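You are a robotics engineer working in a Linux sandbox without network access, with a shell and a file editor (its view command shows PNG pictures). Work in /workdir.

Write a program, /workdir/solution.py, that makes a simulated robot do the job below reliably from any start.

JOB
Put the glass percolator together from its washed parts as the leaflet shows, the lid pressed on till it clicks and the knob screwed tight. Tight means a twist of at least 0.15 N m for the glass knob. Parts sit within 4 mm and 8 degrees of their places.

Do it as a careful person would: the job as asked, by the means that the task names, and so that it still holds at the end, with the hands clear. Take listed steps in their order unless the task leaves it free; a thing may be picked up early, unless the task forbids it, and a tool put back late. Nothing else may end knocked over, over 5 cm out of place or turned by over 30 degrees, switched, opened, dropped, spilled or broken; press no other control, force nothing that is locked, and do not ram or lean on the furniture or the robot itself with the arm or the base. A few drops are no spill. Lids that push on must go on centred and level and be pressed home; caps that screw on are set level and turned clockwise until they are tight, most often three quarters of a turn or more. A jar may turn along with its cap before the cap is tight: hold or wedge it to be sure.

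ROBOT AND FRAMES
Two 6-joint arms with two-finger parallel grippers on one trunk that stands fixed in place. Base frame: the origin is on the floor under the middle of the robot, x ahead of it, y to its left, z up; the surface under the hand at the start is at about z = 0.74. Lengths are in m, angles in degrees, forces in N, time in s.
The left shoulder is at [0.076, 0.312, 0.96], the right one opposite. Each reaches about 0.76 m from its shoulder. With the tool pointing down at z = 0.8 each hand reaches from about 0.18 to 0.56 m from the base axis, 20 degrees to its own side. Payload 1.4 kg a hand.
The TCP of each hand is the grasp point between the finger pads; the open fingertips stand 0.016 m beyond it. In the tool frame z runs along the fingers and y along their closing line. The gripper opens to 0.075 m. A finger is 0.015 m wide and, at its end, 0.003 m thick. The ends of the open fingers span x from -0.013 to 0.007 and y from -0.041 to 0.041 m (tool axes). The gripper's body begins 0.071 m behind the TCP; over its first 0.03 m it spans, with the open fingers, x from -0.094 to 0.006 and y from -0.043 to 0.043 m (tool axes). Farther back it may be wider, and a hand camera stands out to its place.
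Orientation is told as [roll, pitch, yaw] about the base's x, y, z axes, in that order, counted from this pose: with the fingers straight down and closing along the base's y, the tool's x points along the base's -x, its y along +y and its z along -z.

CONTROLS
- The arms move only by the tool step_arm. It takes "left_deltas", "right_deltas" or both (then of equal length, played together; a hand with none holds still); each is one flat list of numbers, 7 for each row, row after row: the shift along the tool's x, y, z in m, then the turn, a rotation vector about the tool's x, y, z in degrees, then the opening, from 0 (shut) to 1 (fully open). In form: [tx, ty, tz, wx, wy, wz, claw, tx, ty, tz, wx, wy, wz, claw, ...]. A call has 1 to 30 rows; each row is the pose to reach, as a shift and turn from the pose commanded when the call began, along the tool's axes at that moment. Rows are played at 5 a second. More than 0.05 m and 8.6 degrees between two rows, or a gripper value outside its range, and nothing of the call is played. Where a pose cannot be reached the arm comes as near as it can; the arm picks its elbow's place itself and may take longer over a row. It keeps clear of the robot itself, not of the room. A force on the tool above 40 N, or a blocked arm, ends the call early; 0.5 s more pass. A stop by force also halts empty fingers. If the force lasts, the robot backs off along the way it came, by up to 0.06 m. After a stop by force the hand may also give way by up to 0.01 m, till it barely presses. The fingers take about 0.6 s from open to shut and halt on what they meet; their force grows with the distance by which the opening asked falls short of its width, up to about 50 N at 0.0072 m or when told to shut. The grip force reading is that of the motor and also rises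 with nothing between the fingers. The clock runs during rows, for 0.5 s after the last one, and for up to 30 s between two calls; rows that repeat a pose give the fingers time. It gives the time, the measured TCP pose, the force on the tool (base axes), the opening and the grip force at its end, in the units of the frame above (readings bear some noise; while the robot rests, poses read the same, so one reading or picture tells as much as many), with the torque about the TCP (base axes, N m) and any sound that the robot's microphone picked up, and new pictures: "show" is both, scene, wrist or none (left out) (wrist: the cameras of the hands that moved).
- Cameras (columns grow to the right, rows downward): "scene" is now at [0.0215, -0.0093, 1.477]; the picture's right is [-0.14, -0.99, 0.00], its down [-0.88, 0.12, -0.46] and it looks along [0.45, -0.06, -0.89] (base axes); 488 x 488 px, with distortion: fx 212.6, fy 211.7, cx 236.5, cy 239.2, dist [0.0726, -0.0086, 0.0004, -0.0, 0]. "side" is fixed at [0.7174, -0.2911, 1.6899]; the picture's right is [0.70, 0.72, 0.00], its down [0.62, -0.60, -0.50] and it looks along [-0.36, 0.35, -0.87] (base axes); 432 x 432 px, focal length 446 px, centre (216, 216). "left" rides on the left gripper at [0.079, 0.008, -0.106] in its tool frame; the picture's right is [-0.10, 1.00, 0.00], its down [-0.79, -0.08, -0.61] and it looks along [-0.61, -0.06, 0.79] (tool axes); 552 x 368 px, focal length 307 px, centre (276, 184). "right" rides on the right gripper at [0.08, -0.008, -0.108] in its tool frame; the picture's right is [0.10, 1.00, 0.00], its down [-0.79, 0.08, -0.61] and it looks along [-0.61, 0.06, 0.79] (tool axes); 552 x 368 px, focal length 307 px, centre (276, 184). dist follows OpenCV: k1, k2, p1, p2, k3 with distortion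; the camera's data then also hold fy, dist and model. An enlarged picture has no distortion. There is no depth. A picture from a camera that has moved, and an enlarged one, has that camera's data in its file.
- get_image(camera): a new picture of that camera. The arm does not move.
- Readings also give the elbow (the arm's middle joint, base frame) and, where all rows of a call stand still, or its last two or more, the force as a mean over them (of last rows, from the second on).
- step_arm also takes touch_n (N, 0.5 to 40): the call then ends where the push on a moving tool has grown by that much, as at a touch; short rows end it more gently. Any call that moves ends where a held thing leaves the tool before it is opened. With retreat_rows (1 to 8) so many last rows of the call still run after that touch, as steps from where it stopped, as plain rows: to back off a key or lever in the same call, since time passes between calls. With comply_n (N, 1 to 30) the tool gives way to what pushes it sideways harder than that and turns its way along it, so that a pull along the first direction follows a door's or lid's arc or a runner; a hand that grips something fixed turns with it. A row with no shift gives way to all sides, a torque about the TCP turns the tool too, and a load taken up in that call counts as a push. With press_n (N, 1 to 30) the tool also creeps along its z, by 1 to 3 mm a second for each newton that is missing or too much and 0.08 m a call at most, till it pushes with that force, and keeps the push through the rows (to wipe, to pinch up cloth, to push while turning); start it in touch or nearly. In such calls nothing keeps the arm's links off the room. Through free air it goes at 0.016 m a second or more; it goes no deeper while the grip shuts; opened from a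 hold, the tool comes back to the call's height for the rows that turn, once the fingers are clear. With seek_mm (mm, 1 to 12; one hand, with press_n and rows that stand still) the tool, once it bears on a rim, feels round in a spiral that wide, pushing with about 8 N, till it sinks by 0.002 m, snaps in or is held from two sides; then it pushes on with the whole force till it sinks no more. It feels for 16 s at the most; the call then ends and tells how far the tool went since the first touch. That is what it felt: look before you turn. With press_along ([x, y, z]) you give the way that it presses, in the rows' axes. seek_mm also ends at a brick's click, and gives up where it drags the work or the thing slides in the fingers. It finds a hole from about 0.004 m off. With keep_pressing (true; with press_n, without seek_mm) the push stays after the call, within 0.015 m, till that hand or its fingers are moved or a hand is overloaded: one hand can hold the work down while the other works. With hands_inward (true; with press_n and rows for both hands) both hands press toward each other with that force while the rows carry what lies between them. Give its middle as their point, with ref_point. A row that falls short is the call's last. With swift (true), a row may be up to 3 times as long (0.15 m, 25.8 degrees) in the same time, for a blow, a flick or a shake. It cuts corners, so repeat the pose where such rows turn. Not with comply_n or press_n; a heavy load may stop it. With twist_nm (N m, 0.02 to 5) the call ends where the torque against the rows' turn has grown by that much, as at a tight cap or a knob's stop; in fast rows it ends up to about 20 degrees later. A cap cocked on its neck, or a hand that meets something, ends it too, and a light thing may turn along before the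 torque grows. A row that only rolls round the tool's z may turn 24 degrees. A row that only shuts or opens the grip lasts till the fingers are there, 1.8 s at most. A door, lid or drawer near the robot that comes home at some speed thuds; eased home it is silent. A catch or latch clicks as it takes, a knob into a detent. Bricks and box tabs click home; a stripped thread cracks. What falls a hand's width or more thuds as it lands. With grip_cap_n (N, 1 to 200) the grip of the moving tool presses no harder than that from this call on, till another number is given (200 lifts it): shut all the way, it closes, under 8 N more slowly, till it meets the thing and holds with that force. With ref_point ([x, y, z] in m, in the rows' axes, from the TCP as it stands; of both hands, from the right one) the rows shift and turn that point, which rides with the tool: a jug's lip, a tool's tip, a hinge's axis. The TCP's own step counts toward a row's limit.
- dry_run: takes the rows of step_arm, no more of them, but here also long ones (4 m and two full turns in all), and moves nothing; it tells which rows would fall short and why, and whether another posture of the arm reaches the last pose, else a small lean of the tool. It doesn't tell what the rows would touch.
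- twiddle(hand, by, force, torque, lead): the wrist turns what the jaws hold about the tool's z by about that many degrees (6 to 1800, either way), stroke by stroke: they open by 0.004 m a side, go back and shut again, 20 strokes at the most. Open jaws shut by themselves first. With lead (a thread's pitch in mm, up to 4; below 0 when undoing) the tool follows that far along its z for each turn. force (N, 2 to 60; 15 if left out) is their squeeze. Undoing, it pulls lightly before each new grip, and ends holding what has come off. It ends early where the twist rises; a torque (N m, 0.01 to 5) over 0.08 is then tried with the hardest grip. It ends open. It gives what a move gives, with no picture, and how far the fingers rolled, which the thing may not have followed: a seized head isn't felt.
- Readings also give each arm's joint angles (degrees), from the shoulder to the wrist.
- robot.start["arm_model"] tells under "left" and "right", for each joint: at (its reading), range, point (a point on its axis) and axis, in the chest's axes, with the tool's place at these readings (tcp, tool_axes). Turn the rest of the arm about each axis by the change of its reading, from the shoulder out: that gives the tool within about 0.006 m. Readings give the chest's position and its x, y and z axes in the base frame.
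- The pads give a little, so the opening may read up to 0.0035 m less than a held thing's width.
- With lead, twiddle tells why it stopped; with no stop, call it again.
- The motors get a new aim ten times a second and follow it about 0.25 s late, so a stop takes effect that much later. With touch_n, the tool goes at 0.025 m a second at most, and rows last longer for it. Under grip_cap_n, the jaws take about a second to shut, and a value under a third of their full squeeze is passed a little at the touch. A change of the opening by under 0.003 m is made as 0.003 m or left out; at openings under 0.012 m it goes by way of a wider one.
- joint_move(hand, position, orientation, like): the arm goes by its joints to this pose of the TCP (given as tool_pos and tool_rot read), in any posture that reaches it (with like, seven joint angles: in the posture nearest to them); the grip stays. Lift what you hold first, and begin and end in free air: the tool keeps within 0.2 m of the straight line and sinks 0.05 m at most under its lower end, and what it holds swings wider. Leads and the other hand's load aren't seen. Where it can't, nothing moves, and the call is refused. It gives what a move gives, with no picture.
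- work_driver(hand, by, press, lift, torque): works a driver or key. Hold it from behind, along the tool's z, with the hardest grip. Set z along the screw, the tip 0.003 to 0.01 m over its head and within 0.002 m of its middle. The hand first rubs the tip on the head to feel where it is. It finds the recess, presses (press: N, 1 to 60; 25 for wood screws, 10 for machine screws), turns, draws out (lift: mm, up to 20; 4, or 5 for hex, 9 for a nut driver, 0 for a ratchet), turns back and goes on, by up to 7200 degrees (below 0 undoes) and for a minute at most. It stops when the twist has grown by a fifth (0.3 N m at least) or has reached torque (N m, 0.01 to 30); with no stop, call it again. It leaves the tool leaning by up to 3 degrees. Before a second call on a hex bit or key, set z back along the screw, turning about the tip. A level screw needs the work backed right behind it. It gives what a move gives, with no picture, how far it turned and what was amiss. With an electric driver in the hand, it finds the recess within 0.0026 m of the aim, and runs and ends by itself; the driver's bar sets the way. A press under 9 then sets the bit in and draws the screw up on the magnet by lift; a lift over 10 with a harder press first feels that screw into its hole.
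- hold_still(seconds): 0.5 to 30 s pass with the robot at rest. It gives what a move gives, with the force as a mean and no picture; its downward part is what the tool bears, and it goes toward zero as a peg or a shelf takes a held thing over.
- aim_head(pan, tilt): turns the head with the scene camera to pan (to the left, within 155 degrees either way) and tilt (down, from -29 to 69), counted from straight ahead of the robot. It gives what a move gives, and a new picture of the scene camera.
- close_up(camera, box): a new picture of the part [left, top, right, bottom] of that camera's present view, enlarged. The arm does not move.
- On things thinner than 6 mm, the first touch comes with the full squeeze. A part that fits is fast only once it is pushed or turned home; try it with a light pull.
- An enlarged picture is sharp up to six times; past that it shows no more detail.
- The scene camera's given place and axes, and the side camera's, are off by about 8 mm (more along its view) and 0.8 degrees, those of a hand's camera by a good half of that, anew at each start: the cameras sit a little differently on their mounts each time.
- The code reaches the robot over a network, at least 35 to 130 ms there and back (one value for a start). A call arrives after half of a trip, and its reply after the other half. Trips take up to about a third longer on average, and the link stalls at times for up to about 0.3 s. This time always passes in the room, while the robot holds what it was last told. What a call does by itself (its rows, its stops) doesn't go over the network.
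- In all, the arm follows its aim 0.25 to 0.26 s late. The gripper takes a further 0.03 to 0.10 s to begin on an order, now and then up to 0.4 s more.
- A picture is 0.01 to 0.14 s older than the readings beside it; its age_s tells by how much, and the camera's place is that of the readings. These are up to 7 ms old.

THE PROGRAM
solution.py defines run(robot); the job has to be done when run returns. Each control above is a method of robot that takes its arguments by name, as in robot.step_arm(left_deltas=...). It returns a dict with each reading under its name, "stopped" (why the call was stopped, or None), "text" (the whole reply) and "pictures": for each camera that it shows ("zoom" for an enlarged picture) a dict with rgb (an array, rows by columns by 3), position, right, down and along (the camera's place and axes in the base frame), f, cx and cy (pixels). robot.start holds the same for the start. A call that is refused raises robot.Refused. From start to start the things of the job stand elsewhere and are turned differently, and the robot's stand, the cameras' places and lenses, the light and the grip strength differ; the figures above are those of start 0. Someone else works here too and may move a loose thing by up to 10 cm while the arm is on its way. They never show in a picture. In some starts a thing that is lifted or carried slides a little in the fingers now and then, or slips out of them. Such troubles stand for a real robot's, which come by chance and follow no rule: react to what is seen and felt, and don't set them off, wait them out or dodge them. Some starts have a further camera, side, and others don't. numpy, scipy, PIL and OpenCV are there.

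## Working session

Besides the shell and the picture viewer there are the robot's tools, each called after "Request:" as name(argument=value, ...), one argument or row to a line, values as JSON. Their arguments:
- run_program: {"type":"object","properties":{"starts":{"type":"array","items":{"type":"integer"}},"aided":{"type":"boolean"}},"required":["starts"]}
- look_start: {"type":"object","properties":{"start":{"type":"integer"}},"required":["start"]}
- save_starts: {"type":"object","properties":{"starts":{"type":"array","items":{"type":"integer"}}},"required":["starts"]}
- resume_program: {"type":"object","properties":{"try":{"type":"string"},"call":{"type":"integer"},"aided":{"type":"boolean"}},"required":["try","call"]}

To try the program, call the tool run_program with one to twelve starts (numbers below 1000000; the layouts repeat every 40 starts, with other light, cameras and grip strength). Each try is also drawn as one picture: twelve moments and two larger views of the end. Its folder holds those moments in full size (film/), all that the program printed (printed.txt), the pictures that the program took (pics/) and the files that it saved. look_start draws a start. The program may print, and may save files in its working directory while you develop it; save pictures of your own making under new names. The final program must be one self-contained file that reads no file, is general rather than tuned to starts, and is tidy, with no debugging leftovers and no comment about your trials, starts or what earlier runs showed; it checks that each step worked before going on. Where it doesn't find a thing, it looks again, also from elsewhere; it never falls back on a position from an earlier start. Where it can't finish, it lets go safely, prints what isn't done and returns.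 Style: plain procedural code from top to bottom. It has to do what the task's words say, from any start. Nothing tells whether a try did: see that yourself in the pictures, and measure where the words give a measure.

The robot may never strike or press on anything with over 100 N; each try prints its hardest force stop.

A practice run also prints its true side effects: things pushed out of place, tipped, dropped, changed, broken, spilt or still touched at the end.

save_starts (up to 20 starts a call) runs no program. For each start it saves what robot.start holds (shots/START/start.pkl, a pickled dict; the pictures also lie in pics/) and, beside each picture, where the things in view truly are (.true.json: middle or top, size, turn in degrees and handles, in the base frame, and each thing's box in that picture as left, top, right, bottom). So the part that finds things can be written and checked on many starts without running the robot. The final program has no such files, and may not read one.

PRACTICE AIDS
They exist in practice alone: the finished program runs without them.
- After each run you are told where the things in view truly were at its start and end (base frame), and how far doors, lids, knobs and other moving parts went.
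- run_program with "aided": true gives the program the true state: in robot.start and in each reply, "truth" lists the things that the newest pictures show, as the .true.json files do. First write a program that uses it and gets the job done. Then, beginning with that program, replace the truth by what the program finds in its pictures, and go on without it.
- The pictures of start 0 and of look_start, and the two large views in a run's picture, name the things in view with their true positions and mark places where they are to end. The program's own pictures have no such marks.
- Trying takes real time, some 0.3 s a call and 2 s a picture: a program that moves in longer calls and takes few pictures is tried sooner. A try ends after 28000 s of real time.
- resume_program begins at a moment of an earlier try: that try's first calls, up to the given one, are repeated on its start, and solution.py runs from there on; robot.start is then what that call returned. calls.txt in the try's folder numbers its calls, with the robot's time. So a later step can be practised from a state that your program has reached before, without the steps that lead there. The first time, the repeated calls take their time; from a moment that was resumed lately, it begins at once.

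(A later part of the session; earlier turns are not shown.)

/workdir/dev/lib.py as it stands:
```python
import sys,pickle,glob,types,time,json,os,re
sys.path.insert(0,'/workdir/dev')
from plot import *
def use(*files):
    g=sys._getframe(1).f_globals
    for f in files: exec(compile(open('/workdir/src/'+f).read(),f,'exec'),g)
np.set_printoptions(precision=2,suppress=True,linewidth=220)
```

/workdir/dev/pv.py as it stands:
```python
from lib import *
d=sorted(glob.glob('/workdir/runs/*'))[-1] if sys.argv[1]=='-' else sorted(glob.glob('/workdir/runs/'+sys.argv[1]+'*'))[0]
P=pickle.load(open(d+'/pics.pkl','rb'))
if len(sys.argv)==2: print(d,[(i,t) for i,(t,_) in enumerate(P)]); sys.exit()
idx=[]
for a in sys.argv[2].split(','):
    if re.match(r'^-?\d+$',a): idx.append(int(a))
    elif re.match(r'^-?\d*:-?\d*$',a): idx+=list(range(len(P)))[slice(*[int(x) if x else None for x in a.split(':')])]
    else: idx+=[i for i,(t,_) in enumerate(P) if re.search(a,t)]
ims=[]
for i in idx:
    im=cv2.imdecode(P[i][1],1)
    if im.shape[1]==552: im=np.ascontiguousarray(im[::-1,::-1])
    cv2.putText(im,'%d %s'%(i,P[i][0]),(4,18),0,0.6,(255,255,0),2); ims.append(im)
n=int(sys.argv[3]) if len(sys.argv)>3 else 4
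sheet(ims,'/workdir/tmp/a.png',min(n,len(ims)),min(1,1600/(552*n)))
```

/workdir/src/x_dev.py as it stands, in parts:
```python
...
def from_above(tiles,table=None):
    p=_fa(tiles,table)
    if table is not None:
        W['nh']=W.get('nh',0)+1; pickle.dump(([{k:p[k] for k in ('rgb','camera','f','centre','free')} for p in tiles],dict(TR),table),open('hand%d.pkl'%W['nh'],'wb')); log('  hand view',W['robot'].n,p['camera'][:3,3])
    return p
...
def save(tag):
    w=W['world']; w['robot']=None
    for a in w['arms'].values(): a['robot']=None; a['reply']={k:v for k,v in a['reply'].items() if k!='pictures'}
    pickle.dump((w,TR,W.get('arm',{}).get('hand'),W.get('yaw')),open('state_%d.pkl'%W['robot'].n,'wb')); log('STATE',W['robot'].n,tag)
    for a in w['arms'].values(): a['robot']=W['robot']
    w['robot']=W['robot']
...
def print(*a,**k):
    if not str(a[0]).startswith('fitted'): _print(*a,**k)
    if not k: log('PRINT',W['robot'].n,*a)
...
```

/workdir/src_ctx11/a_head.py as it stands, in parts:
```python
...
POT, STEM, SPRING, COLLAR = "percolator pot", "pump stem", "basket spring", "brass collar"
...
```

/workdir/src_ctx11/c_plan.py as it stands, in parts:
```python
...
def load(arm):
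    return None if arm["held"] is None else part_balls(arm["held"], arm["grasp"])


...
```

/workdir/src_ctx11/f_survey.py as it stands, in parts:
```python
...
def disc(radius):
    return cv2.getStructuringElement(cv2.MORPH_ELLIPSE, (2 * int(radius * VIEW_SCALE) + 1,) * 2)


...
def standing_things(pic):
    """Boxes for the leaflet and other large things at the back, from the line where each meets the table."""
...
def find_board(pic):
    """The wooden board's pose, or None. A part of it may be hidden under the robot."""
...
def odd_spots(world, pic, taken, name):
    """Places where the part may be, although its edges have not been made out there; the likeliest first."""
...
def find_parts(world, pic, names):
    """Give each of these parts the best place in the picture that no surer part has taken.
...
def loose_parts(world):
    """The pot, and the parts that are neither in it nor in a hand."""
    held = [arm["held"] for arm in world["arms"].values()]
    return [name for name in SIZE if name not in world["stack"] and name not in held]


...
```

Request:
run_program(
  starts=[92,93,94,95,96,97,98,99],
  aided=true,
)

```text
start 92: the program ran to its end; ended at 1000 s after 735 calls; force stops 0; side effects: none; picture: runs/068_start92/film.png
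truly, at the start (base frame, m): percolator pot middle [0.505, -0.167, 0.806], turned -35.0 degrees; pump stem middle [0.323, -0.146, 0.811], turned 176.0 degrees; basket spring middle [0.472, 0.078, 0.749], turned 113.0 degrees; brass collar middle [0.593, 0.09, 0.744], turned -58.0 degrees; coffee basket middle [0.33, -0.239, 0.758], turned 148.0 degrees; mesh filter middle [0.538, -0.347, 0.75], turned 85.0 degrees; spreader plate middle [0.384, -0.02, 0.748], turned 124.0 degrees; sealing ring middle [0.33, 0.104, 0.762], turned -74.0 degrees; pot lid middle [0.309, -0.403, 0.756], turned -59.0 degrees; glass knob middle [0.428, -0.44, 0.754], turned 17.0 degrees; draining board middle [0.317, 0.152, 0.75], turned -74.0 degrees
truly, at the end (base frame, m): percolator pot middle [0.496, -0.173, 0.806], turned -47.0 degrees; pump stem middle [0.487, -0.163, 0.815], turned 154.0 degrees; basket spring middle [0.487, -0.164, 0.811], turned 33.0 degrees; brass collar middle [0.487, -0.164, 0.824], turned -144.0 degrees; coffee basket middle [0.487, -0.163, 0.847], turned -168.0 degrees; mesh filter middle [0.487, -0.163, 0.841], turned 81.0 degrees; spreader plate middle [0.487, -0.164, 0.872], turned 89.0 degrees; sealing ring middle [0.488, -0.164, 0.885], turned -109.0 degrees; pot lid middle [0.488, -0.163, 0.881], turned -27.0 degrees; glass knob middle [0.488, -0.163, 0.901], turned 27.0 degrees
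coffee basket: the right arm stopped: stopped in row 7 (right hand): the held thing left the tool; the commanded pose is now the measured one
coffee basket: the right arm stopped: stopped in row 5 (right hand): the held thing left the tool; the commanded pose is now the measured one
The percolator is put together.
END 1307s [('stem', 4, 0), ('spring', 62, 0), ('collar', 80, 0), ('basket', 89, 0), ('filter', 91, 0), ('plate', 125, 0), ('lid', 125, 0), ('ring', 143, 0), ('knob', 147, 0)]

start 93: the program ran to its end; ended at 1009 s after 708 calls; force stops 0; side effects: none; picture: runs/068_start93/film.png
truly, at the start (base frame, m): percolator pot middle [0.481, -0.051, 0.806], turned 31.0 degrees; pump stem middle [0.494, 0.257, 0.811], turned 156.0 degrees; basket spring middle [0.361, 0.082, 0.749], turned -98.0 degrees; brass collar middle [0.508, 0.115, 0.744], turned 17.0 degrees; coffee basket middle [0.386, -0.563, 0.758], turned -139.0 degrees; mesh filter middle [0.404, -0.362, 0.75], turned -146.0 degrees; spreader plate middle [0.601, 0.127, 0.748], turned 130.0 degrees; sealing ring middle [0.345, 0.148, 0.762], turned -107.0 degrees; pot lid middle [0.402, -0.233, 0.756], turned 163.0 degrees; glass knob middle [0.387, -0.447, 0.754], turned -163.0 degrees; draining board middle [0.36, 0.196, 0.75], turned -107.0 degrees
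truly, at the end (base frame, m): percolator pot middle [0.48, -0.053, 0.806], turned 28.0 degrees; pump stem middle [0.468, -0.059, 0.815], turned 119.0 degrees; basket spring middle [0.467, -0.059, 0.811], turned -168.0 degrees; brass collar middle [0.467, -0.059, 0.824], turned 1.0 degrees; coffee basket middle [0.467, -0.059, 0.847], turned -72.0 degrees; mesh filter middle [0.467, -0.059, 0.841], turned -109.0 degrees; spreader plate middle [0.467, -0.059, 0.872], turned 86.0 degrees; sealing ring middle [0.468, -0.058, 0.885], turned 143.0 degrees; pot lid middle [0.469, -0.059, 0.881], turned 166.0 degrees; glass knob middle [0.469, -0.059, 0.901], turned -133.0 degrees
spreader plate: the spreader plate is not where it was
The percolator is put together.
END 1305s [('stem', 4, 0), ('spring', 62, 0), ('collar', 80, 0), ('basket', 89, 0), ('filter', 91, 0), ('plate', 125, 0), ('lid', 125, 0), ('ring', 143, 0), ('knob', 147, 0)]

start 94: the program ran to its end; ended at 996 s after 727 calls; force stops 0; side effects: none; picture: runs/068_start94/film.png
truly, at the start (base frame, m): percolator pot middle [0.407, 0.022, 0.806], turned -86.0 degrees; pump stem middle [0.223, 0.155, 0.811], turned -68.0 degrees; basket spring middle [0.452, 0.353, 0.749], turned -128.0 degrees; brass collar middle [0.4, 0.464, 0.744], turned -113.0 degrees; coffee basket middle [0.285, -0.029, 0.758], turned 59.0 degrees; mesh filter middle [0.528, -0.136, 0.75], turned 55.0 degrees; spreader plate middle [0.431, 0.175, 0.748], turned 100.0 degrees; sealing ring middle [0.328, 0.2, 0.762], turned -88.0 degrees; pot lid middle [0.261, -0.224, 0.756], turned -89.0 degrees; glass knob middle [0.268, -0.339, 0.754], turned -37.0 degrees; draining board middle [0.326,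 0.25, 0.75], turned -88.0 degrees
truly, at the end (base frame, m): percolator pot middle [0.405, 0.023, 0.806], turned -86.0 degrees; pump stem middle [0.403, 0.035, 0.815], turned -95.0 degrees; basket spring middle [0.403, 0.035, 0.811], turned 139.0 degrees; brass collar middle [0.404, 0.036, 0.824], turned 133.0 degrees; coffee basket middle [0.403, 0.035, 0.847], turned 36.0 degrees; mesh filter middle [0.403, 0.035, 0.841], turned 114.0 degrees; spreader plate middle [0.404, 0.035, 0.872], turned 81.0 degrees; sealing ring middle [0.405, 0.035, 0.885], turned -120.0 degrees; pot lid middle [0.404, 0.036, 0.881], turned -53.0 degrees; glass knob middle [0.404, 0.036, 0.901], turned 89.0 degrees; draining board middle [0.326, 0.25, 0.75], turned -89.0 degrees
The percolator is put together.
END 1356s [('stem', 4, 0), ('spring', 62, 0), ('collar', 80, 0), ('basket', 89, 0), ('filter', 91, 0), ('plate', 125, 0), ('lid', 125, 0), ('ring', 143, 0), ('knob', 147, 0)]

start 95: the program ran to its end; ended at 1036 s after 754 calls; force stops 0; side effects: none; picture: runs/068_start95/film.png
truly, at the start (base frame, m): percolator pot middle [0.469, -0.042, 0.806], turned 116.0 degrees; pump stem middle [0.23, 0.11, 0.811], turned 144.0 degrees; basket spring middle [0.356, 0.343, 0.749], turned 33.0 degrees; brass collar middle [0.362, -0.132, 0.746], turned 55.0 degrees; coffee basket middle [0.439, -0.199, 0.758], turned 75.0 degrees; mesh filter middle [0.414, -0.357, 0.75], turned 157.0 degrees; spreader plate middle [0.335, -0.155, 0.748], turned 68.0 degrees; sealing ring middle [0.366, 0.166, 0.762], turned -92.0 degrees; pot lid middle [0.284, -0.299, 0.756], turned 0.0 degrees; glass knob middle [0.233, -0.064, 0.754], turned -53.0 degrees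; draining board middle [0.368, 0.216, 0.75], turned -92.0 degrees; leaflet middle [0.672, 0.001, 0.873], turned -94.0 degrees
truly, at the end (base frame, m): percolator pot middle [0.469, -0.042, 0.806], turned 112.0 degrees; pump stem middle [0.473, -0.054, 0.815], turned 103.0 degrees; basket spring middle [0.473, -0.054, 0.811], turned -21.0 degrees; brass collar middle [0.473, -0.054, 0.824], turned 38.0 degrees; coffee basket middle [0.473, -0.054, 0.847], turned 85.0 degrees; spreader plate middle [0.473, -0.054, 0.872], turned 67.0 degrees; sealing ring middle [0.474, -0.054, 0.885], turned -130.0 degrees; pot lid middle [0.474, -0.054, 0.881], turned 73.0 degrees; glass knob middle [0.474, -0.054, 0.901], turned -133.0 degrees
The percolator is put together.
END 1366s [('stem', 4, 0), ('spring', 62, 0), ('collar', 80, 0), ('basket', 89, 0), ('filter', 91, 0), ('plate', 125, 0), ('lid', 125, 0), ('ring', 143, 0), ('knob', 147, 0)]

start 96: the program ran to its end; ended at 1178 s after 821 calls; force stops 0; side effects: none; picture: runs/068_start96/film.png
truly, at the start (base frame, m): percolator pot middle [0.489, -0.069, 0.806], turned -59.0 degrees; pump stem middle [0.266, -0.022, 0.811], turned -109.0 degrees; basket spring middle [0.431, 0.169, 0.749], turned 117.0 degrees; brass collar middle [0.255, 0.122, 0.744], turned 14.0 degrees; coffee basket middle [0.491, -0.516, 0.758], turned 67.0 degrees; mesh filter middle [0.448, -0.305, 0.75], turned 113.0 degrees; spreader plate middle [0.508, 0.231, 0.748], turned -104.0 degrees; sealing ring middle [0.375, 0.084, 0.762], turned -90.0 degrees; pot lid middle [0.301, -0.123, 0.756], turned -93.0 degrees; glass knob middle [0.259, -0.305, 0.754], turned 146.0 degrees; draining board middle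 [0.374, 0.134, 0.75], turned -90.0 degrees
truly, at the end (base frame, m): percolator pot middle [0.488, -0.068, 0.806], turned -61.0 degrees; pump stem middle [0.481, -0.057, 0.815], turned -134.0 degrees; basket spring middle [0.48, -0.058, 0.811], turned 48.0 degrees; brass collar middle [0.48, -0.058, 0.824], turned -50.0 degrees; coffee basket middle [0.48, -0.058, 0.847], turned 122.0 degrees; mesh filter middle [0.48, -0.057, 0.841], turned 140.0 degrees; spreader plate middle [0.48, -0.058, 0.872], turned -138.0 degrees; sealing ring middle [0.481, -0.057, 0.885], turned -89.0 degrees; pot lid middle [0.482, -0.057, 0.881], turned -30.0 degrees; glass knob middle [0.482, -0.057, 0.901], turned 166.0 degrees
pot lid: the pot lid is not where it was
The percolator is put together.
END 1402s [('stem', 4, 0), ('spring', 62, 0), ('collar', 80, 0), ('basket', 89, 0), ('filter', 91, 0), ('plate', 125, 0), ('lid', 125, 0), ('ring', 143, 0), ('knob', 147, 0)]

start 97: the program ran to its end; ended at 1116 s after 800 calls; force stops 0; side effects: none; picture: runs/068_start97/film.png
truly, at the start (base frame, m): percolator pot middle [0.316, 0.055, 0.806], turned 141.0 degrees; pump stem middle [0.442, 0.449, 0.811], turned 177.0 degrees; basket spring middle [0.376, 0.363, 0.749], turned 7.0 degrees; brass collar middle [0.492, 0.051, 0.744], turned -88.0 degrees; coffee basket middle [0.553, -0.319, 0.758], turned 163.0 degrees; mesh filter middle [0.335, -0.106, 0.75], turned -6.0 degrees; spreader plate middle [0.227, 0.256, 0.748], turned -129.0 degrees; sealing ring middle [0.32, 0.27, 0.762], turned -90.0 degrees; pot lid middle [0.457, -0.183, 0.756], turned 66.0 degrees; glass knob middle [0.201, -0.226, 0.754], turned -152.0 degrees; draining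 board middle [0.32, 0.32, 0.75], turned -90.0 degrees; leaflet middle [0.678, 0.111, 0.873], turned -93.0 degrees
truly, at the end (base frame, m): percolator pot middle [0.315, 0.053, 0.806], turned 139.0 degrees; pump stem middle [0.324, 0.044, 0.815], turned 108.0 degrees; brass collar middle [0.324, 0.044, 0.824], turned -107.0 degrees; coffee basket middle [0.323, 0.044, 0.847], turned -146.0 degrees; mesh filter middle [0.323, 0.044, 0.841], turned -68.0 degrees; spreader plate middle [0.324, 0.044, 0.872], turned -114.0 degrees; sealing ring middle [0.324, 0.044, 0.885], turned -152.0 degrees; pot lid middle [0.325, 0.045, 0.881], turned 88.0 degrees; glass knob middle [0.325, 0.045, 0.901], turned -170.0 degrees; draining board middle [0.32, 0.32, 0.75], turned -90.0 degrees
mesh filter: the mesh filter is not where it was
The percolator is put together.
END 1436s [('stem', 4, 0), ('spring', 62, 0), ('collar', 80, 0), ('basket', 89, 0), ('filter', 91, 0), ('plate', 125, 0), ('lid', 125, 0), ('ring', 143, 0), ('knob', 147, 0)]

start 98: the program ran to its end; ended at 962 s after 663 calls; force stops 0; side effects: none; picture: runs/068_start98/film.png
truly, at the start (base frame, m): percolator pot middle [0.303, 0.082, 0.806], turned -93.0 degrees; pump stem middle [0.466, 0.077, 0.811], turned -1.0 degrees; basket spring middle [0.405, 0.157, 0.749], turned 36.0 degrees; brass collar middle [0.572, 0.223, 0.744], turned -113.0 degrees; coffee basket middle [0.533, -0.135, 0.758], turned 74.0 degrees; mesh filter middle [0.297, -0.344, 0.75], turned -70.0 degrees; spreader plate middle [0.579, 0.128, 0.748], turned 129.0 degrees; sealing ring middle [0.427, 0.321, 0.762], turned -97.0 degrees; pot lid middle [0.41, -0.105, 0.756], turned -41.0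 degrees; glass knob middle [0.515, -0.22, 0.754], turned -106.0 degrees; draining board middle [0.432, 0.37, 0.75], turned -97.0 degrees
truly, at the end (base frame, m): percolator pot middle [0.302, 0.08, 0.806], turned -94.0 degrees; pump stem middle [0.302, 0.093, 0.815], turned -14.0 degrees; basket spring middle [0.302, 0.093, 0.811], turned -29.0 degrees; brass collar middle [0.302, 0.093, 0.824], turned 169.0 degrees; coffee basket middle [0.302, 0.093, 0.847], turned 111.0 degrees; mesh filter middle [0.302, 0.093, 0.841], turned 73.0 degrees; spreader plate middle [0.303, 0.093, 0.872], turned 105.0 degrees; sealing ring middle [0.303, 0.093, 0.885], turned -164.0 degrees; pot lid middle [0.303, 0.093, 0.881], turned -22.0 degrees; glass knob middle [0.303, 0.093, 0.901], turned -77.0 degrees; draining board middle [0.434, 0.37, 0.75], turned -96.0 degrees
The percolator is put together.
END 1302s [('stem', 4, 0), ('spring', 62, 0), ('collar', 80, 0), ('basket', 89, 0), ('filter', 91, 0), ('plate', 125, 0), ('lid', 125, 0), ('ring', 143, 0), ('knob', 147, 0)]

start 99: the program ran to its end; ended at 1703 s after 778 calls; force stops 0; side effects: none; picture: runs/068_start99/film.png
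truly, at the start (base frame, m): percolator pot middle [0.449, -0.001, 0.806], turned -133.0 degrees; pump stem middle [0.524, 0.234, 0.811], turned -57.0 degrees; basket spring middle [0.406, 0.364, 0.749], turned -100.0 degrees; brass collar middle [0.548, 0.144, 0.744], turned 28.0 degrees; coffee basket middle [0.4, -0.203, 0.758], turned 66.0 degrees; mesh filter middle [0.482, -0.314, 0.75], turned 52.0 degrees; spreader plate middle [0.551, 0.343, 0.748], turned 17.0 degrees; sealing ring middle [0.341, 0.184, 0.762], turned -109.0 degrees; pot lid middle [0.355, -0.339, 0.756], turned -166.0 degrees; glass knob middle [0.514, -0.394, 0.754], turned -118.0 degrees; draining board middle [0.357, 0.231, 0.75], turned -109.0 degrees
truly, at the end (base frame, m): percolator pot middle [0.425, -0.072, 0.806], turned -134.0 degrees; pump stem middle [0.641, 0.242, 0.756], turned -89.0 degrees; basket spring middle [0.406, 0.364, 0.749], turned -100.0 degrees; brass collar middle [0.548, 0.144, 0.744], turned 28.0 degrees; coffee basket middle [0.4, -0.203, 0.758], turned 66.0 degrees; mesh filter middle [0.482, -0.314, 0.75], turned 52.0 degrees; spreader plate middle [0.551, 0.343, 0.748], turned 17.0 degrees; sealing ring middle [0.341, 0.184, 0.762], turned -109.0 degrees; pot lid middle [0.355, -0.339, 0.756], turned -166.0 degrees; glass knob middle [0.514, -0.394, 0.754], turned -118.0 degrees; draining board middle [0.357, 0.231, 0.75], turned -109.0 degrees
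pump stem: the left arm stopped: stopped in row 6 (left hand): the held thing left the tool; the commanded pose is now the measured one
pump stem: the pump stem is not where it was
pump stem: the pump stem is not where it was
pump stem: the pump stem is not where it was
pump stem: the pump stem is nowhere to be seen
pump stem: the pump stem is not under the hand
pump stem: the pump stem is not where it was
pump stem: the pump stem is not under the hand
pump stem: the pump stem is not where it was
pump stem: the pump stem is not under the hand
pump stem: the pump stem is nowhere to be seen
pump stem: the pump stem is not where it was
giving up: the pump stem could not be fitted
not done: pump stem, basket spring, brass collar, coffee basket, mesh filter, spreader plate, pot lid, sealing ring, glass knob
END 1321s [('stem', -32, 100), ('spring', 0, 0), ('collar', 0, 0), ('basket', 0, 0), ('filter', 0, 0), ('plate', 0, 0), ('lid', 0, 0), ('ring', 20, 0), ('knob', 0, 0)]
```

```bash
cd /workdir; cut -c1-220 runs/068_start99/log.txt; python3 dev/pv.py 068_start99 0:42 7
```

```text
mount 0.91
mount 0.86
STATE 8 pump stem
survey {'pot': [-17.0, 4.0, 0.0], 'lid': [-17.0, 8.0, 0.0], 'ring': [-16.0, 3.0, 0.0], 'stem': [-18.0, 3.0, 0.0], 'filter': [-19.0, 9.0, 0.0], 'knob': [-20.0, 11.0, 0.0], 'basket': [-18.0, 6.0, 0.0], 'collar': [-19.0, 4.
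  20 route stem cost=0.43 left=1.0 yaw=-8.08 pitch=-28.0 goal=0.0
   look pump stem s0.63 d [20.17  1.11 -1.2 ] tilt [-1.05 -1.25]
   look pump stem s0.69 d [ 2.09 -4.6   1.42] tilt [0.23 0.08]
   look pump stem s0.62 d [-0.81  0.11  0.67] tilt [-0.5   0.29]
  !! 38 stopped in row 6 (left hand): the held thing left the tool; the commanded pose is now the measured one []
PRINT 38 pump stem: the left arm stopped: stopped in row 6 (left hand): the held thing left the tool; the commanded pose is now the measured one
  39 trouble stem  true-pot [183.95 234.37] z -32 tilt 100 F [ 1.  0. -2.]
survey {'pot': [-17.0, 4.0, 0.0], 'lid': [-17.0, 8.0, 0.0], 'ring': [-16.0, 3.0, 0.0], 'filter': [-19.0, 9.0, 0.0], 'knob': [-20.0, 11.0, 0.0], 'basket': [-18.0, 6.0, 0.0], 'collar': [-19.0, 4.0, 0.0], 'plate': [-19.0, 3
  hand view 57 [0.41 0.2  1.05]
  hand view 64 [ 0.42 -0.16  1.04]
  hand view 70 [0.18 0.16 1.07]
  hand view 74 [0.17 0.44 1.07]
  hand view 79 [ 0.18 -0.16  1.06]
  hand view 83 [ 0.18 -0.44  1.06]
  hand view 88 [0.32 0.17 1.06]
  hand view 92 [0.32 0.45 1.05]
  hand view 97 [ 0.32 -0.16  1.04]
  hand view 101 [ 0.32 -0.44  1.04]
  101 route stem cost=0.77 left=1.0 yaw=33.28 pitch=-28.0 goal=0.0
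   look pump stem s0.12 d [ 11.04 -19.41 -36.49] tilt [0.66 1.23]
  tipped pump stem s0.10 at [378.45 294.82 706.63] axis [-0.01  0.02  1.  ]
  tipped pump stem s0.14 at [368.83 283.49 787.9 ] axis [-0.89  0.42 -0.18]
PRINT 106 pump stem: the pump stem is not where it was
  107 trouble stem  true-pot [183.95 234.37] z -32 tilt 100 F [ 0. -0. -0.]
survey {'pot': [-17.0, 4.0, 0.0], 'lid': [-17.0, 8.0, 0.0], 'ring': [-16.0, 3.0, 0.0], 'filter': [-19.0, 9.0, 0.0], 'knob': [-20.0, 11.0, 0.0], 'basket': [-18.0, 6.0, 0.0], 'collar': [-19.0, 4.0, 0.0], 'plate': [-19.0, 3
  hand view 124 [0.41 0.2  1.05]
  hand view 131 [ 0.42 -0.16  1.04]
  hand view 137 [0.18 0.17 1.07]
  hand view 141 [0.17 0.45 1.07]
  hand view 146 [ 0.18 -0.16  1.06]
  hand view 150 [ 0.18 -0.44  1.06]
  hand view 155 [0.32 0.17 1.05]
  hand view 159 [0.31 0.45 1.05]
  hand view 164 [ 0.32 -0.16  1.04]
  hand view 168 [ 0.32 -0.44  1.04]
  168 route stem cost=0.43 left=0.0 yaw=15.01 pitch=-28.0 goal=0.0
   look pump stem s0.29 d [-26.71  -2.9   36.94] tilt [-1.88 -3.52]
  tipped pump stem s0.29 at [ 402.45 -199.54  768.51] axis [-0.09 -0.05  0.99]
  tipped pump stem s0.29 at [ 402.46 -199.44  768.89] axis [-0.12 -0.06  0.99]
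PRINT 172 pump stem: the pump stem is not where it was
  173 trouble stem  true-pot [183.95 234.37] z -32 tilt 100 F [ 0. -0.  1.]
survey {'pot': [-17.0, 4.0, 0.0], 'lid': [-17.0, 8.0, 0.0], 'ring': [-16.0, 3.0, 0.0], 'filter': [-19.0, 9.0, 0.0], 'knob': [-20.0, 11.0, 0.0], 'basket': [-18.0, 6.0, 0.0], 'collar': [-19.0, 4.0, 0.0], 'plate': [-19.0, 3
  hand view 190 [0.41 0.2  1.05]
  hand view 197 [ 0.42 -0.16  1.04]
  hand view 203 [0.18 0.16 1.07]
  hand view 207 [0.17 0.45 1.07]
  hand view 212 [ 0.18 -0.16  1.06]
  hand view 216 [ 0.18 -0.45  1.06]
  hand view 221 [0.32 0.17 1.06]
  hand view 225 [0.32 0.45 1.05]
  hand view 230 [ 0.32 -0.16  1.04]
  hand view 234 [ 0.32 -0.44  1.04]
  234 route stem cost=0.87 left=1.0 yaw=-40.27 pitch=-28.0 goal=0.0
   look pump stem s0.23 d [  2.25 -52.78  28.37] tilt [ 2.68 -6.2 ]
  tipped pump stem s0.18 at [303.09 211.28 775.86] axis [-0.  0.  1.]
  tipped pump stem s0.15 at [333.72 173.73 746.07] axis [ 0.11 -0.16  0.98]
PRINT 240 pump stem: the pump stem is not where it was
  241 trouble stem  true-pot [183.95 234.37] z -32 tilt 100 F [-2. -2. -1.]
survey {'pot': [-17.0, 4.0, 0.0], 'lid': [-17.0, 8.0, 0.0], 'ring': [-16.0, 3.0, 0.0], 'filter': [-19.0, 9.0, 0.0], 'knob': [-20.0, 11.0, 0.0], 'basket': [-18.0, 6.0, 0.0], 'collar': [-19.0, 4.0, 0.0], 'plate': [-19.0, 3
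  hand view 259 [0.41 0.2  1.05]
  hand view 266 [ 0.42 -0.16  1.04]
  hand view 272 [0.18 0.17 1.07]
  hand view 276 [0.17 0.45 1.07]
  hand view 281 [ 0.18 -0.16  1.06]
  hand view 285 [ 0.18 -0.44  1.06]
  hand view 290 [0.32 0.17 1.06]
  hand view 294 [0.32 0.45 1.05]
  hand view 299 [ 0.32 -0.16  1.04]
  hand view 303 [ 0.32 -0.44  1.04]
PRINT 303 pump stem: the pump stem is nowhere to be seen
  304 trouble stem  true-pot [183.95 234.37] z -32 tilt 100 F [-1.  0. -1.]
survey {'pot': [-17.0, 4.0, 0.0], 'lid': [-17.0, 8.0, 0.0], 'ring': [-16.0, 3.0, 0.0], 'filter': [-19.0, 9.0, 0.0], 'basket': [-18.0, 6.0, 0.0], 'knob': [-20.0, 11.0, 0.0], 'collar': [-19.0, 4.0, 0.0], 'plate': [-19.0, 3
  hand view 320 [0.41 0.2  1.05]
  hand view 327 [ 0.42 -0.16  1.04]
  hand view 333 [0.18 0.17 1.07]
  hand view 337 [0.17 0.45 1.07]
  hand view 342 [ 0.18 -0.17  1.06]
  hand view 346 [ 0.18 -0.45  1.06]
  hand view 351 [0.32 0.17 1.05]
  hand view 355 [0.32 0.45 1.06]
  hand view 360 [ 0.32 -0.16  1.04]
  hand view 364 [ 0.32 -0.45  1.04]
  364 route stem cost=0.89 left=0.0 yaw=-15.01 pitch=-28.0 goal=0.0
   look pump stem s0.34 d [-32.79   4.27  38.33] tilt [-1.83 -3.05]
  tipped pump stem s0.31 at [ 403.97 -199.01  762.91] axis [-0.11  0.01  0.99]
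  tipped pump stem s0.28 at [ 401.94 -198.13  765.85] axis [-0.08  0.04  1.  ]
   look pump stem s0.13 d [-3.55 -4.    3.04] tilt [0.14 0.07]
   look pump stem s0.15 d [-11.26  -2.88  12.65] tilt [-2.42  1.73]
PRINT 372 pump stem: the pump stem is not under the hand
  373 trouble stem  true-pot [183.95 234.37] z -32 tilt 100 F [ 0. -1.  0.]
survey {'pot': [-17.0, 4.0, 0.0], 'lid': [-17.0, 8.0, 0.0], 'ring': [-16.0, 3.0, 0.0], 'filter': [-19.0, 9.0, 0.0], 'knob': [-20.0, 11.0, 0.0], 'basket': [-18.0, 6.0, 0.0], 'collar': [-19.0, 4.0, 0.0], 'plate': [-19.0, 3
  hand view 389 [0.41 0.2  1.05]
  hand view 396 [ 0.42 -0.16  1.04]
  hand view 402 [0.18 0.17 1.07]
  hand view 406 [0.17 0.45 1.07]
  hand view 411 [ 0.18 -0.16  1.06]
  hand view 415 [ 0.18 -0.45  1.06]
  hand view 420 [0.31 0.17 1.06]
  hand view 424 [0.32 0.45 1.06]
  hand view 429 [ 0.33 -0.16  1.04]
  hand view 433 [ 0.33 -0.44  1.04]
  433 route stem cost=5.0 left=0.0 yaw=3.08 pitch=-22.0 goal=0.0
   look pump stem s0.21 d [ 28.91 -19.97  30.33] tilt [1.38 4.4 ]
  tipped pump stem s0.20 at [493.98 -24.5  751.16] axis [ 0.95 -0.15 -0.26]
  tipped pump stem s0.22 at [567.75 -13.51 772.62] axis [ 0.54 -0.82 -0.19]
PRINT 437 pump stem: the pump stem is not where it was
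  MOVED 438 percolator pot [0.449, -0.001, 0.806] [0.425, -0.072, 0.806] -133.0 -134.0 0
  438 trouble stem  true-pot [207.8  305.51] z -32 tilt 100 F [-0. -1. -1.]
survey {'pot': [-17.0, 5.0, 0.0], 'lid': [-17.0, 8.0, 0.0], 'ring': [-16.0, 3.0, 0.0], 'filter': [-19.0, 9.0, 0.0], 'knob': [-20.0, 11.0, 0.0], 'basket': [-18.0, 6.0, 0.0], 'collar': [-19.0, 4.0, 0.0], 'plate': [-19.0, 3
  hand view 456 [0.41 0.13 1.05]
  hand view 463 [ 0.37 -0.24  1.04]
  hand view 469 [0.18 0.17 1.07]
  hand view 473 [0.17 0.45 1.07]
  hand view 478 [ 0.18 -0.17  1.06]
  hand view 482 [ 0.18 -0.44  1.06]
  hand view 487 [0.32 0.17 1.05]
  hand view 491 [0.32 0.45 1.05]
  hand view 496 [ 0.32 -0.16  1.04]
  hand view 500 [ 0.33 -0.45  1.04]
  500 route stem cost=0.49 left=0.0 yaw=59.0 pitch=-22.0 goal=0.0
   look pump stem s0.36 d [-26.15   0.53  40.04] tilt [1.04 0.71]
  tipped pump stem s0.35 at [ 407.6  -202.03  775.49] axis [ 0.   -0.09  1.  ]
  tipped pump stem s0.32 at [ 412.54 -193.23  765.04] axis [-0.03 -0.13  0.99]
   look pump stem s0.21 d [ 4.92  5.41 -1.73] tilt [-0.43 -1.07]
   look pump stem s0.22 d [-2.68  0.86 10.73] tilt [-3.27  1.4 ]
PRINT 508 pump stem: the pump stem is not under the hand
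  509 trouble stem  true-pot [207.8  305.51] z -32 tilt 100 F [ 1.  0. -0.]
survey {'pot': [-17.0, 5.0, 0.0], 'lid': [-17.0, 8.0, 0.0], 'ring': [-16.0, 3.0, 0.0], 'filter': [-19.0, 9.0, 0.0], 'basket': [-18.0, 6.0, 0.0], 'knob': [-20.0, 11.0, 0.0], 'collar': [-19.0, 4.0, 0.0], 'plate': [-19.0, 3
  hand view 526 [0.41 0.13 1.05]
  hand view 533 [ 0.37 -0.23  1.04]
  hand view 539 [0.18 0.17 1.07]
  hand view 543 [0.17 0.44 1.07]
  hand view 548 [ 0.18 -0.16  1.06]
  hand view 552 [ 0.18 -0.44  1.06]
  hand view 557 [0.32 0.17 1.06]
  hand view 561 [0.32 0.45 1.05]
  hand view 566 [ 0.32 -0.16  1.04]
  hand view 570 [ 0.32 -0.45  1.04]
  570 route stem cost=3.07 left=0.0 yaw=28.42 pitch=-16.0 goal=0.0
   look pump stem s0.16 d [ 12.89   0.83 -51.92] tilt [ 4.68 -2.9 ]
  tipped pump stem s0.19 at [499.4  -34.45 769.2 ] axis [-0.21 -0.96 -0.19]
  tipped pump stem s0.15 at [506.41 -37.32 759.43] axis [-0.31 -0.93 -0.2 ]
PRINT 574 pump stem: the pump stem is not where it was
  575 trouble stem  true-pot [207.8  305.51] z -32 tilt 100 F [2. 2. 1.]
survey {'pot': [-17.0, 5.0, 0.0], 'lid': [-17.0, 8.0, 0.0], 'ring': [-16.0, 3.0, 0.0], 'filter': [-19.0, 9.0, 0.0], 'knob': [-20.0, 11.0, 0.0], 'basket': [-18.0, 6.0, 0.0], 'collar': [-19.0, 4.0, 0.0], 'plate': [-19.0, 3
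  hand view 593 [0.41 0.13 1.05]
  hand view 600 [ 0.37 -0.23  1.04]
  hand view 606 [0.18 0.16 1.07]
  hand view 610 [0.17 0.45 1.07]
  hand view 615 [ 0.18 -0.16  1.06]
  hand view 619 [ 0.18 -0.44  1.06]
  hand view 624 [0.32 0.17 1.06]
  hand view 628 [0.32 0.45 1.05]
  hand view 633 [ 0.33 -0.16  1.05]
  hand view 637 [ 0.32 -0.44  1.04]
  637 route stem cost=0.79 left=0.0 yaw=-45.33 pitch=-22.0 goal=0.0
   look pump stem s0.33 d [-26.96   0.1   28.07] tilt [-0.57 -0.68]
  tipped pump stem s0.27 at [ 415.78 -203.66  711.82] axis [-0.04  0.02  1.  ]
  tipped pump stem s0.32 at [ 411.11 -201.53  766.63] axis [-0.03 -0.    1.  ]
   look pump stem s0.13 d [-0.58 -0.32  0.87] tilt [-0.16  1.01]
   look pump stem s0.13 d [  5.09  -8.06 -11.64] tilt [-0.12 -0.54]
PRINT 645 pump stem: the pump stem is not under the hand
  646 trouble stem  true-pot [207.8  305.51] z -32 tilt 100 F [-0.  0.  0.]
survey {'pot': [-17.0, 5.0, 0.0], 'lid': [-17.0, 8.0, 0.0], 'ring': [-16.0, 3.0, 0.0], 'filter': [-19.0, 9.0, 0.0], 'knob': [-20.0, 11.0, 0.0], 'basket': [-18.0, 6.0, 0.0], 'collar': [-19.0, 4.0, 0.0], 'plate': [-19.0, 3
  hand view 663 [0.41 0.13 1.05]
  hand view 670 [ 0.37 -0.23  1.04]
  hand view 676 [0.17 0.17 1.07]
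  hand view 680 [0.18 0.45 1.07]
  hand view 685 [ 0.18 -0.16  1.06]
  hand view 689 [ 0.18 -0.45  1.06]
  hand view 694 [0.32 0.17 1.06]
  hand view 698 [0.32 0.45 1.05]
  hand view 703 [ 0.32 -0.16  1.04]
  hand view 707 [ 0.33 -0.44  1.05]
PRINT 707 pump stem: the pump stem is nowhere to be seen
  708 trouble stem  true-pot [207.8  305.51] z -32 tilt 100 F [-1.  0.  0.]
survey {'pot': [-17.0, 5.0, 0.0], 'lid': [-17.0, 8.0, 0.0], 'ring': [-16.0, 3.0, 0.0], 'filter': [-19.0, 9.0, 0.0], 'knob': [-20.0, 11.0, 0.0], 'basket': [-18.0, 6.0, 0.0], 'collar': [-19.0, 4.0, 0.0], 'plate': [-19.0, 3
  hand view 724 [0.41 0.13 1.05]
  hand view 731 [ 0.37 -0.23  1.04]
  hand view 737 [0.18 0.17 1.07]
  hand view 741 [0.17 0.45 1.07]
  hand view 746 [ 0.18 -0.16  1.06]
  hand view 750 [ 0.18 -0.44  1.06]
  hand view 755 [0.32 0.17 1.06]
  hand view 759 [0.32 0.45 1.05]
  hand view 764 [ 0.32 -0.16  1.04]
  hand view 768 [ 0.32 -0.45  1.04]
  768 route stem cost=2.76 left=0.0 yaw=103.13 pitch=-22.0 goal=0.0
   look pump stem s0.19 d [ -8.64  17.93 -16.42] tilt [-2.29 -1.64]
  tipped pump stem s0.13 at [501.91 -67.   757.3 ] axis [-0.02 -0.02  1.  ]
  tipped pump stem s0.15 at [500.51 -64.77 754.08] axis [ 0.01 -0.    1.  ]
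PRINT 773 pump stem: the pump stem is not where it was
PRINT 773 giving up: the pump stem could not be fitted
  774 trouble stem  true-pot [207.8  305.51] z -32 tilt 100 F [-3. -2. -1.]
PRINT 777 not done: pump stem, basket spring, brass collar, coffee basket, mesh filter, spreader plate, pot lid, sealing ring, glass knob
PRINT 778 END 1321s [('stem', -32, 100), ('spring', 0, 0), ('collar', 0, 0), ('basket', 0, 0), ('filter', 0, 0), ('plate', 0, 0), ('lid', 0, 0), ('ring', 20, 0), ('knob', 0, 0)]
left err [-0.01  0.02  0.01  0.38 -0.26  0.2  -0.   -0.94 -3.89  0.57 -7.74] kick [0.52 2.25 1.   1.3  1.15 0.92 0.64 1.6  1.   1.25 1.15 0.92]
right err [-0.01  0.04  0.02  0.26  0.23 -0.34 -0.01 -0.92 12.64  1.28 -8.1 ] kick [0.52 1.6  1.   1.3  1.15 0.92 0.52 1.6  1.   1.3  1.15 0.92]
peak MB 516
```

View /workdir/tmp/a.png

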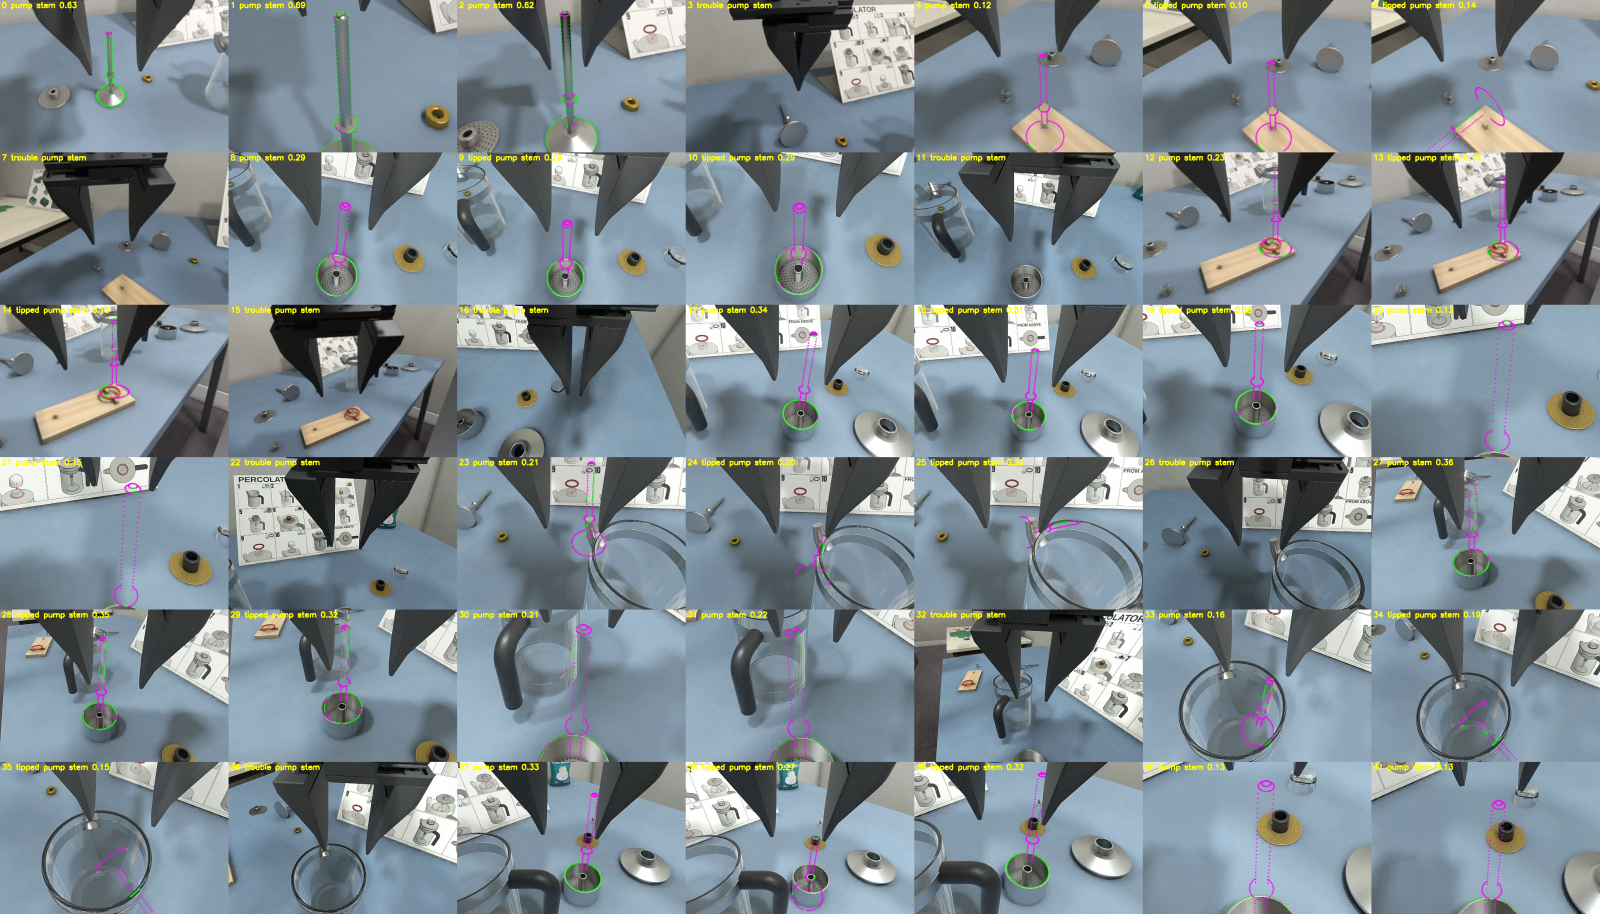

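```bash
cd /workdir; cat dev/sv.py; ls runs/068_start99/*.pkl | head -5; grep -l "stem.*tilt 100\|stem.*tilt 99" runs/*/log.txt
```

```text
from lib import *
use('a_head.py','b_arm.py','c_plan.py','d_vision.py','e_eye.py','f_survey.py','g_pick.py','h_place.py')
def logs():
    out={}
    for f in sorted(glob.glob('/workdir/runs/01[23]_*/log.pkl')): out[int(f.split('start')[1].split('/')[0])]=f
    for f in sorted(glob.glob('/workdir/runs/*/tiles.pkl')): out[int(f.split('start')[1].split('/')[0])]=f
    return out
def get(s):
    f=logs()[s]; d=pickle.load(open(f,'rb'))
    tiles=d[0] if 'tiles' in f else [r['pic'] for r in d[0] if r['tag']=='head tile']
    return tiles,d[1]
def tpose(TR,n):
    t=TR[n]; c=np.array(t['centre']); c[2]=t['foot_top_z'][0]
    if n==POT: c-=0.0118*level(t['yaw'])
    return frame(turn(UP*np.radians(t['yaw'])),c)
def world_of(s):
    c='/workdir/tmp/w%d.pkl'%s
    if os.path.exists(c): return pickle.load(open(c,'rb'))
    tiles,TR=get(s); tiles=[t if "camera" in t else prepare(t) for t in tiles]; w={'arms':{},'stack':{},'not at':[],'margin':0.016,'pot top':0.15}; map_table(w,from_above(tiles)); pickle.dump((w,TR),open(c,'wb')); return w,TR
runs/068_start99/again10.pkl
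runs/068_start99/again11.pkl
runs/068_start99/again12.pkl
runs/068_start99/again2.pkl
runs/068_start99/again3.pkl
runs/068_start99/log.txt
```

```bash
cd /workdir/dev; cat > t9.py <<'E'
from sv import *
from PIL import Image
tiles,TR=pickle.load(open('/workdir/runs/068_start99/again2.pkl','rb'))
pic=from_above(tiles); w={'arms':{},'stack':{},'not at':[]}
w["boxes"] = standing_things(pic); w["board"] = find_board(pic); w["parts"], taken = find_parts(w, pic, loose_parts(w))
print(w['parts'].keys(), odd_spots(w,pic,taken,STEM))
odd = ((pic["busy"] > 0.9) | ~pic["bare"]) & (cv2.dilate(taken, disc(0.003)) == 0)
a=pic['rgb'].copy(); b=(0.5*a).astype(np.uint8); b[odd]=255; b[~pic['table']]//=3
im=np.hstack([a,b]); print(im.shape); H,Wd=a.shape[:2]
Image.fromarray(np.hstack([a[150:750,350:1150],b[150:750,350:1150]])).save('/workdir/tmp/a.png')
E
python3 t9.py
```

```text
dict_keys(['percolator pot', 'pot lid', 'sealing ring', 'mesh filter', 'glass knob', 'coffee basket', 'brass collar', 'spreader plate']) []
(1066, 3952, 3)
```

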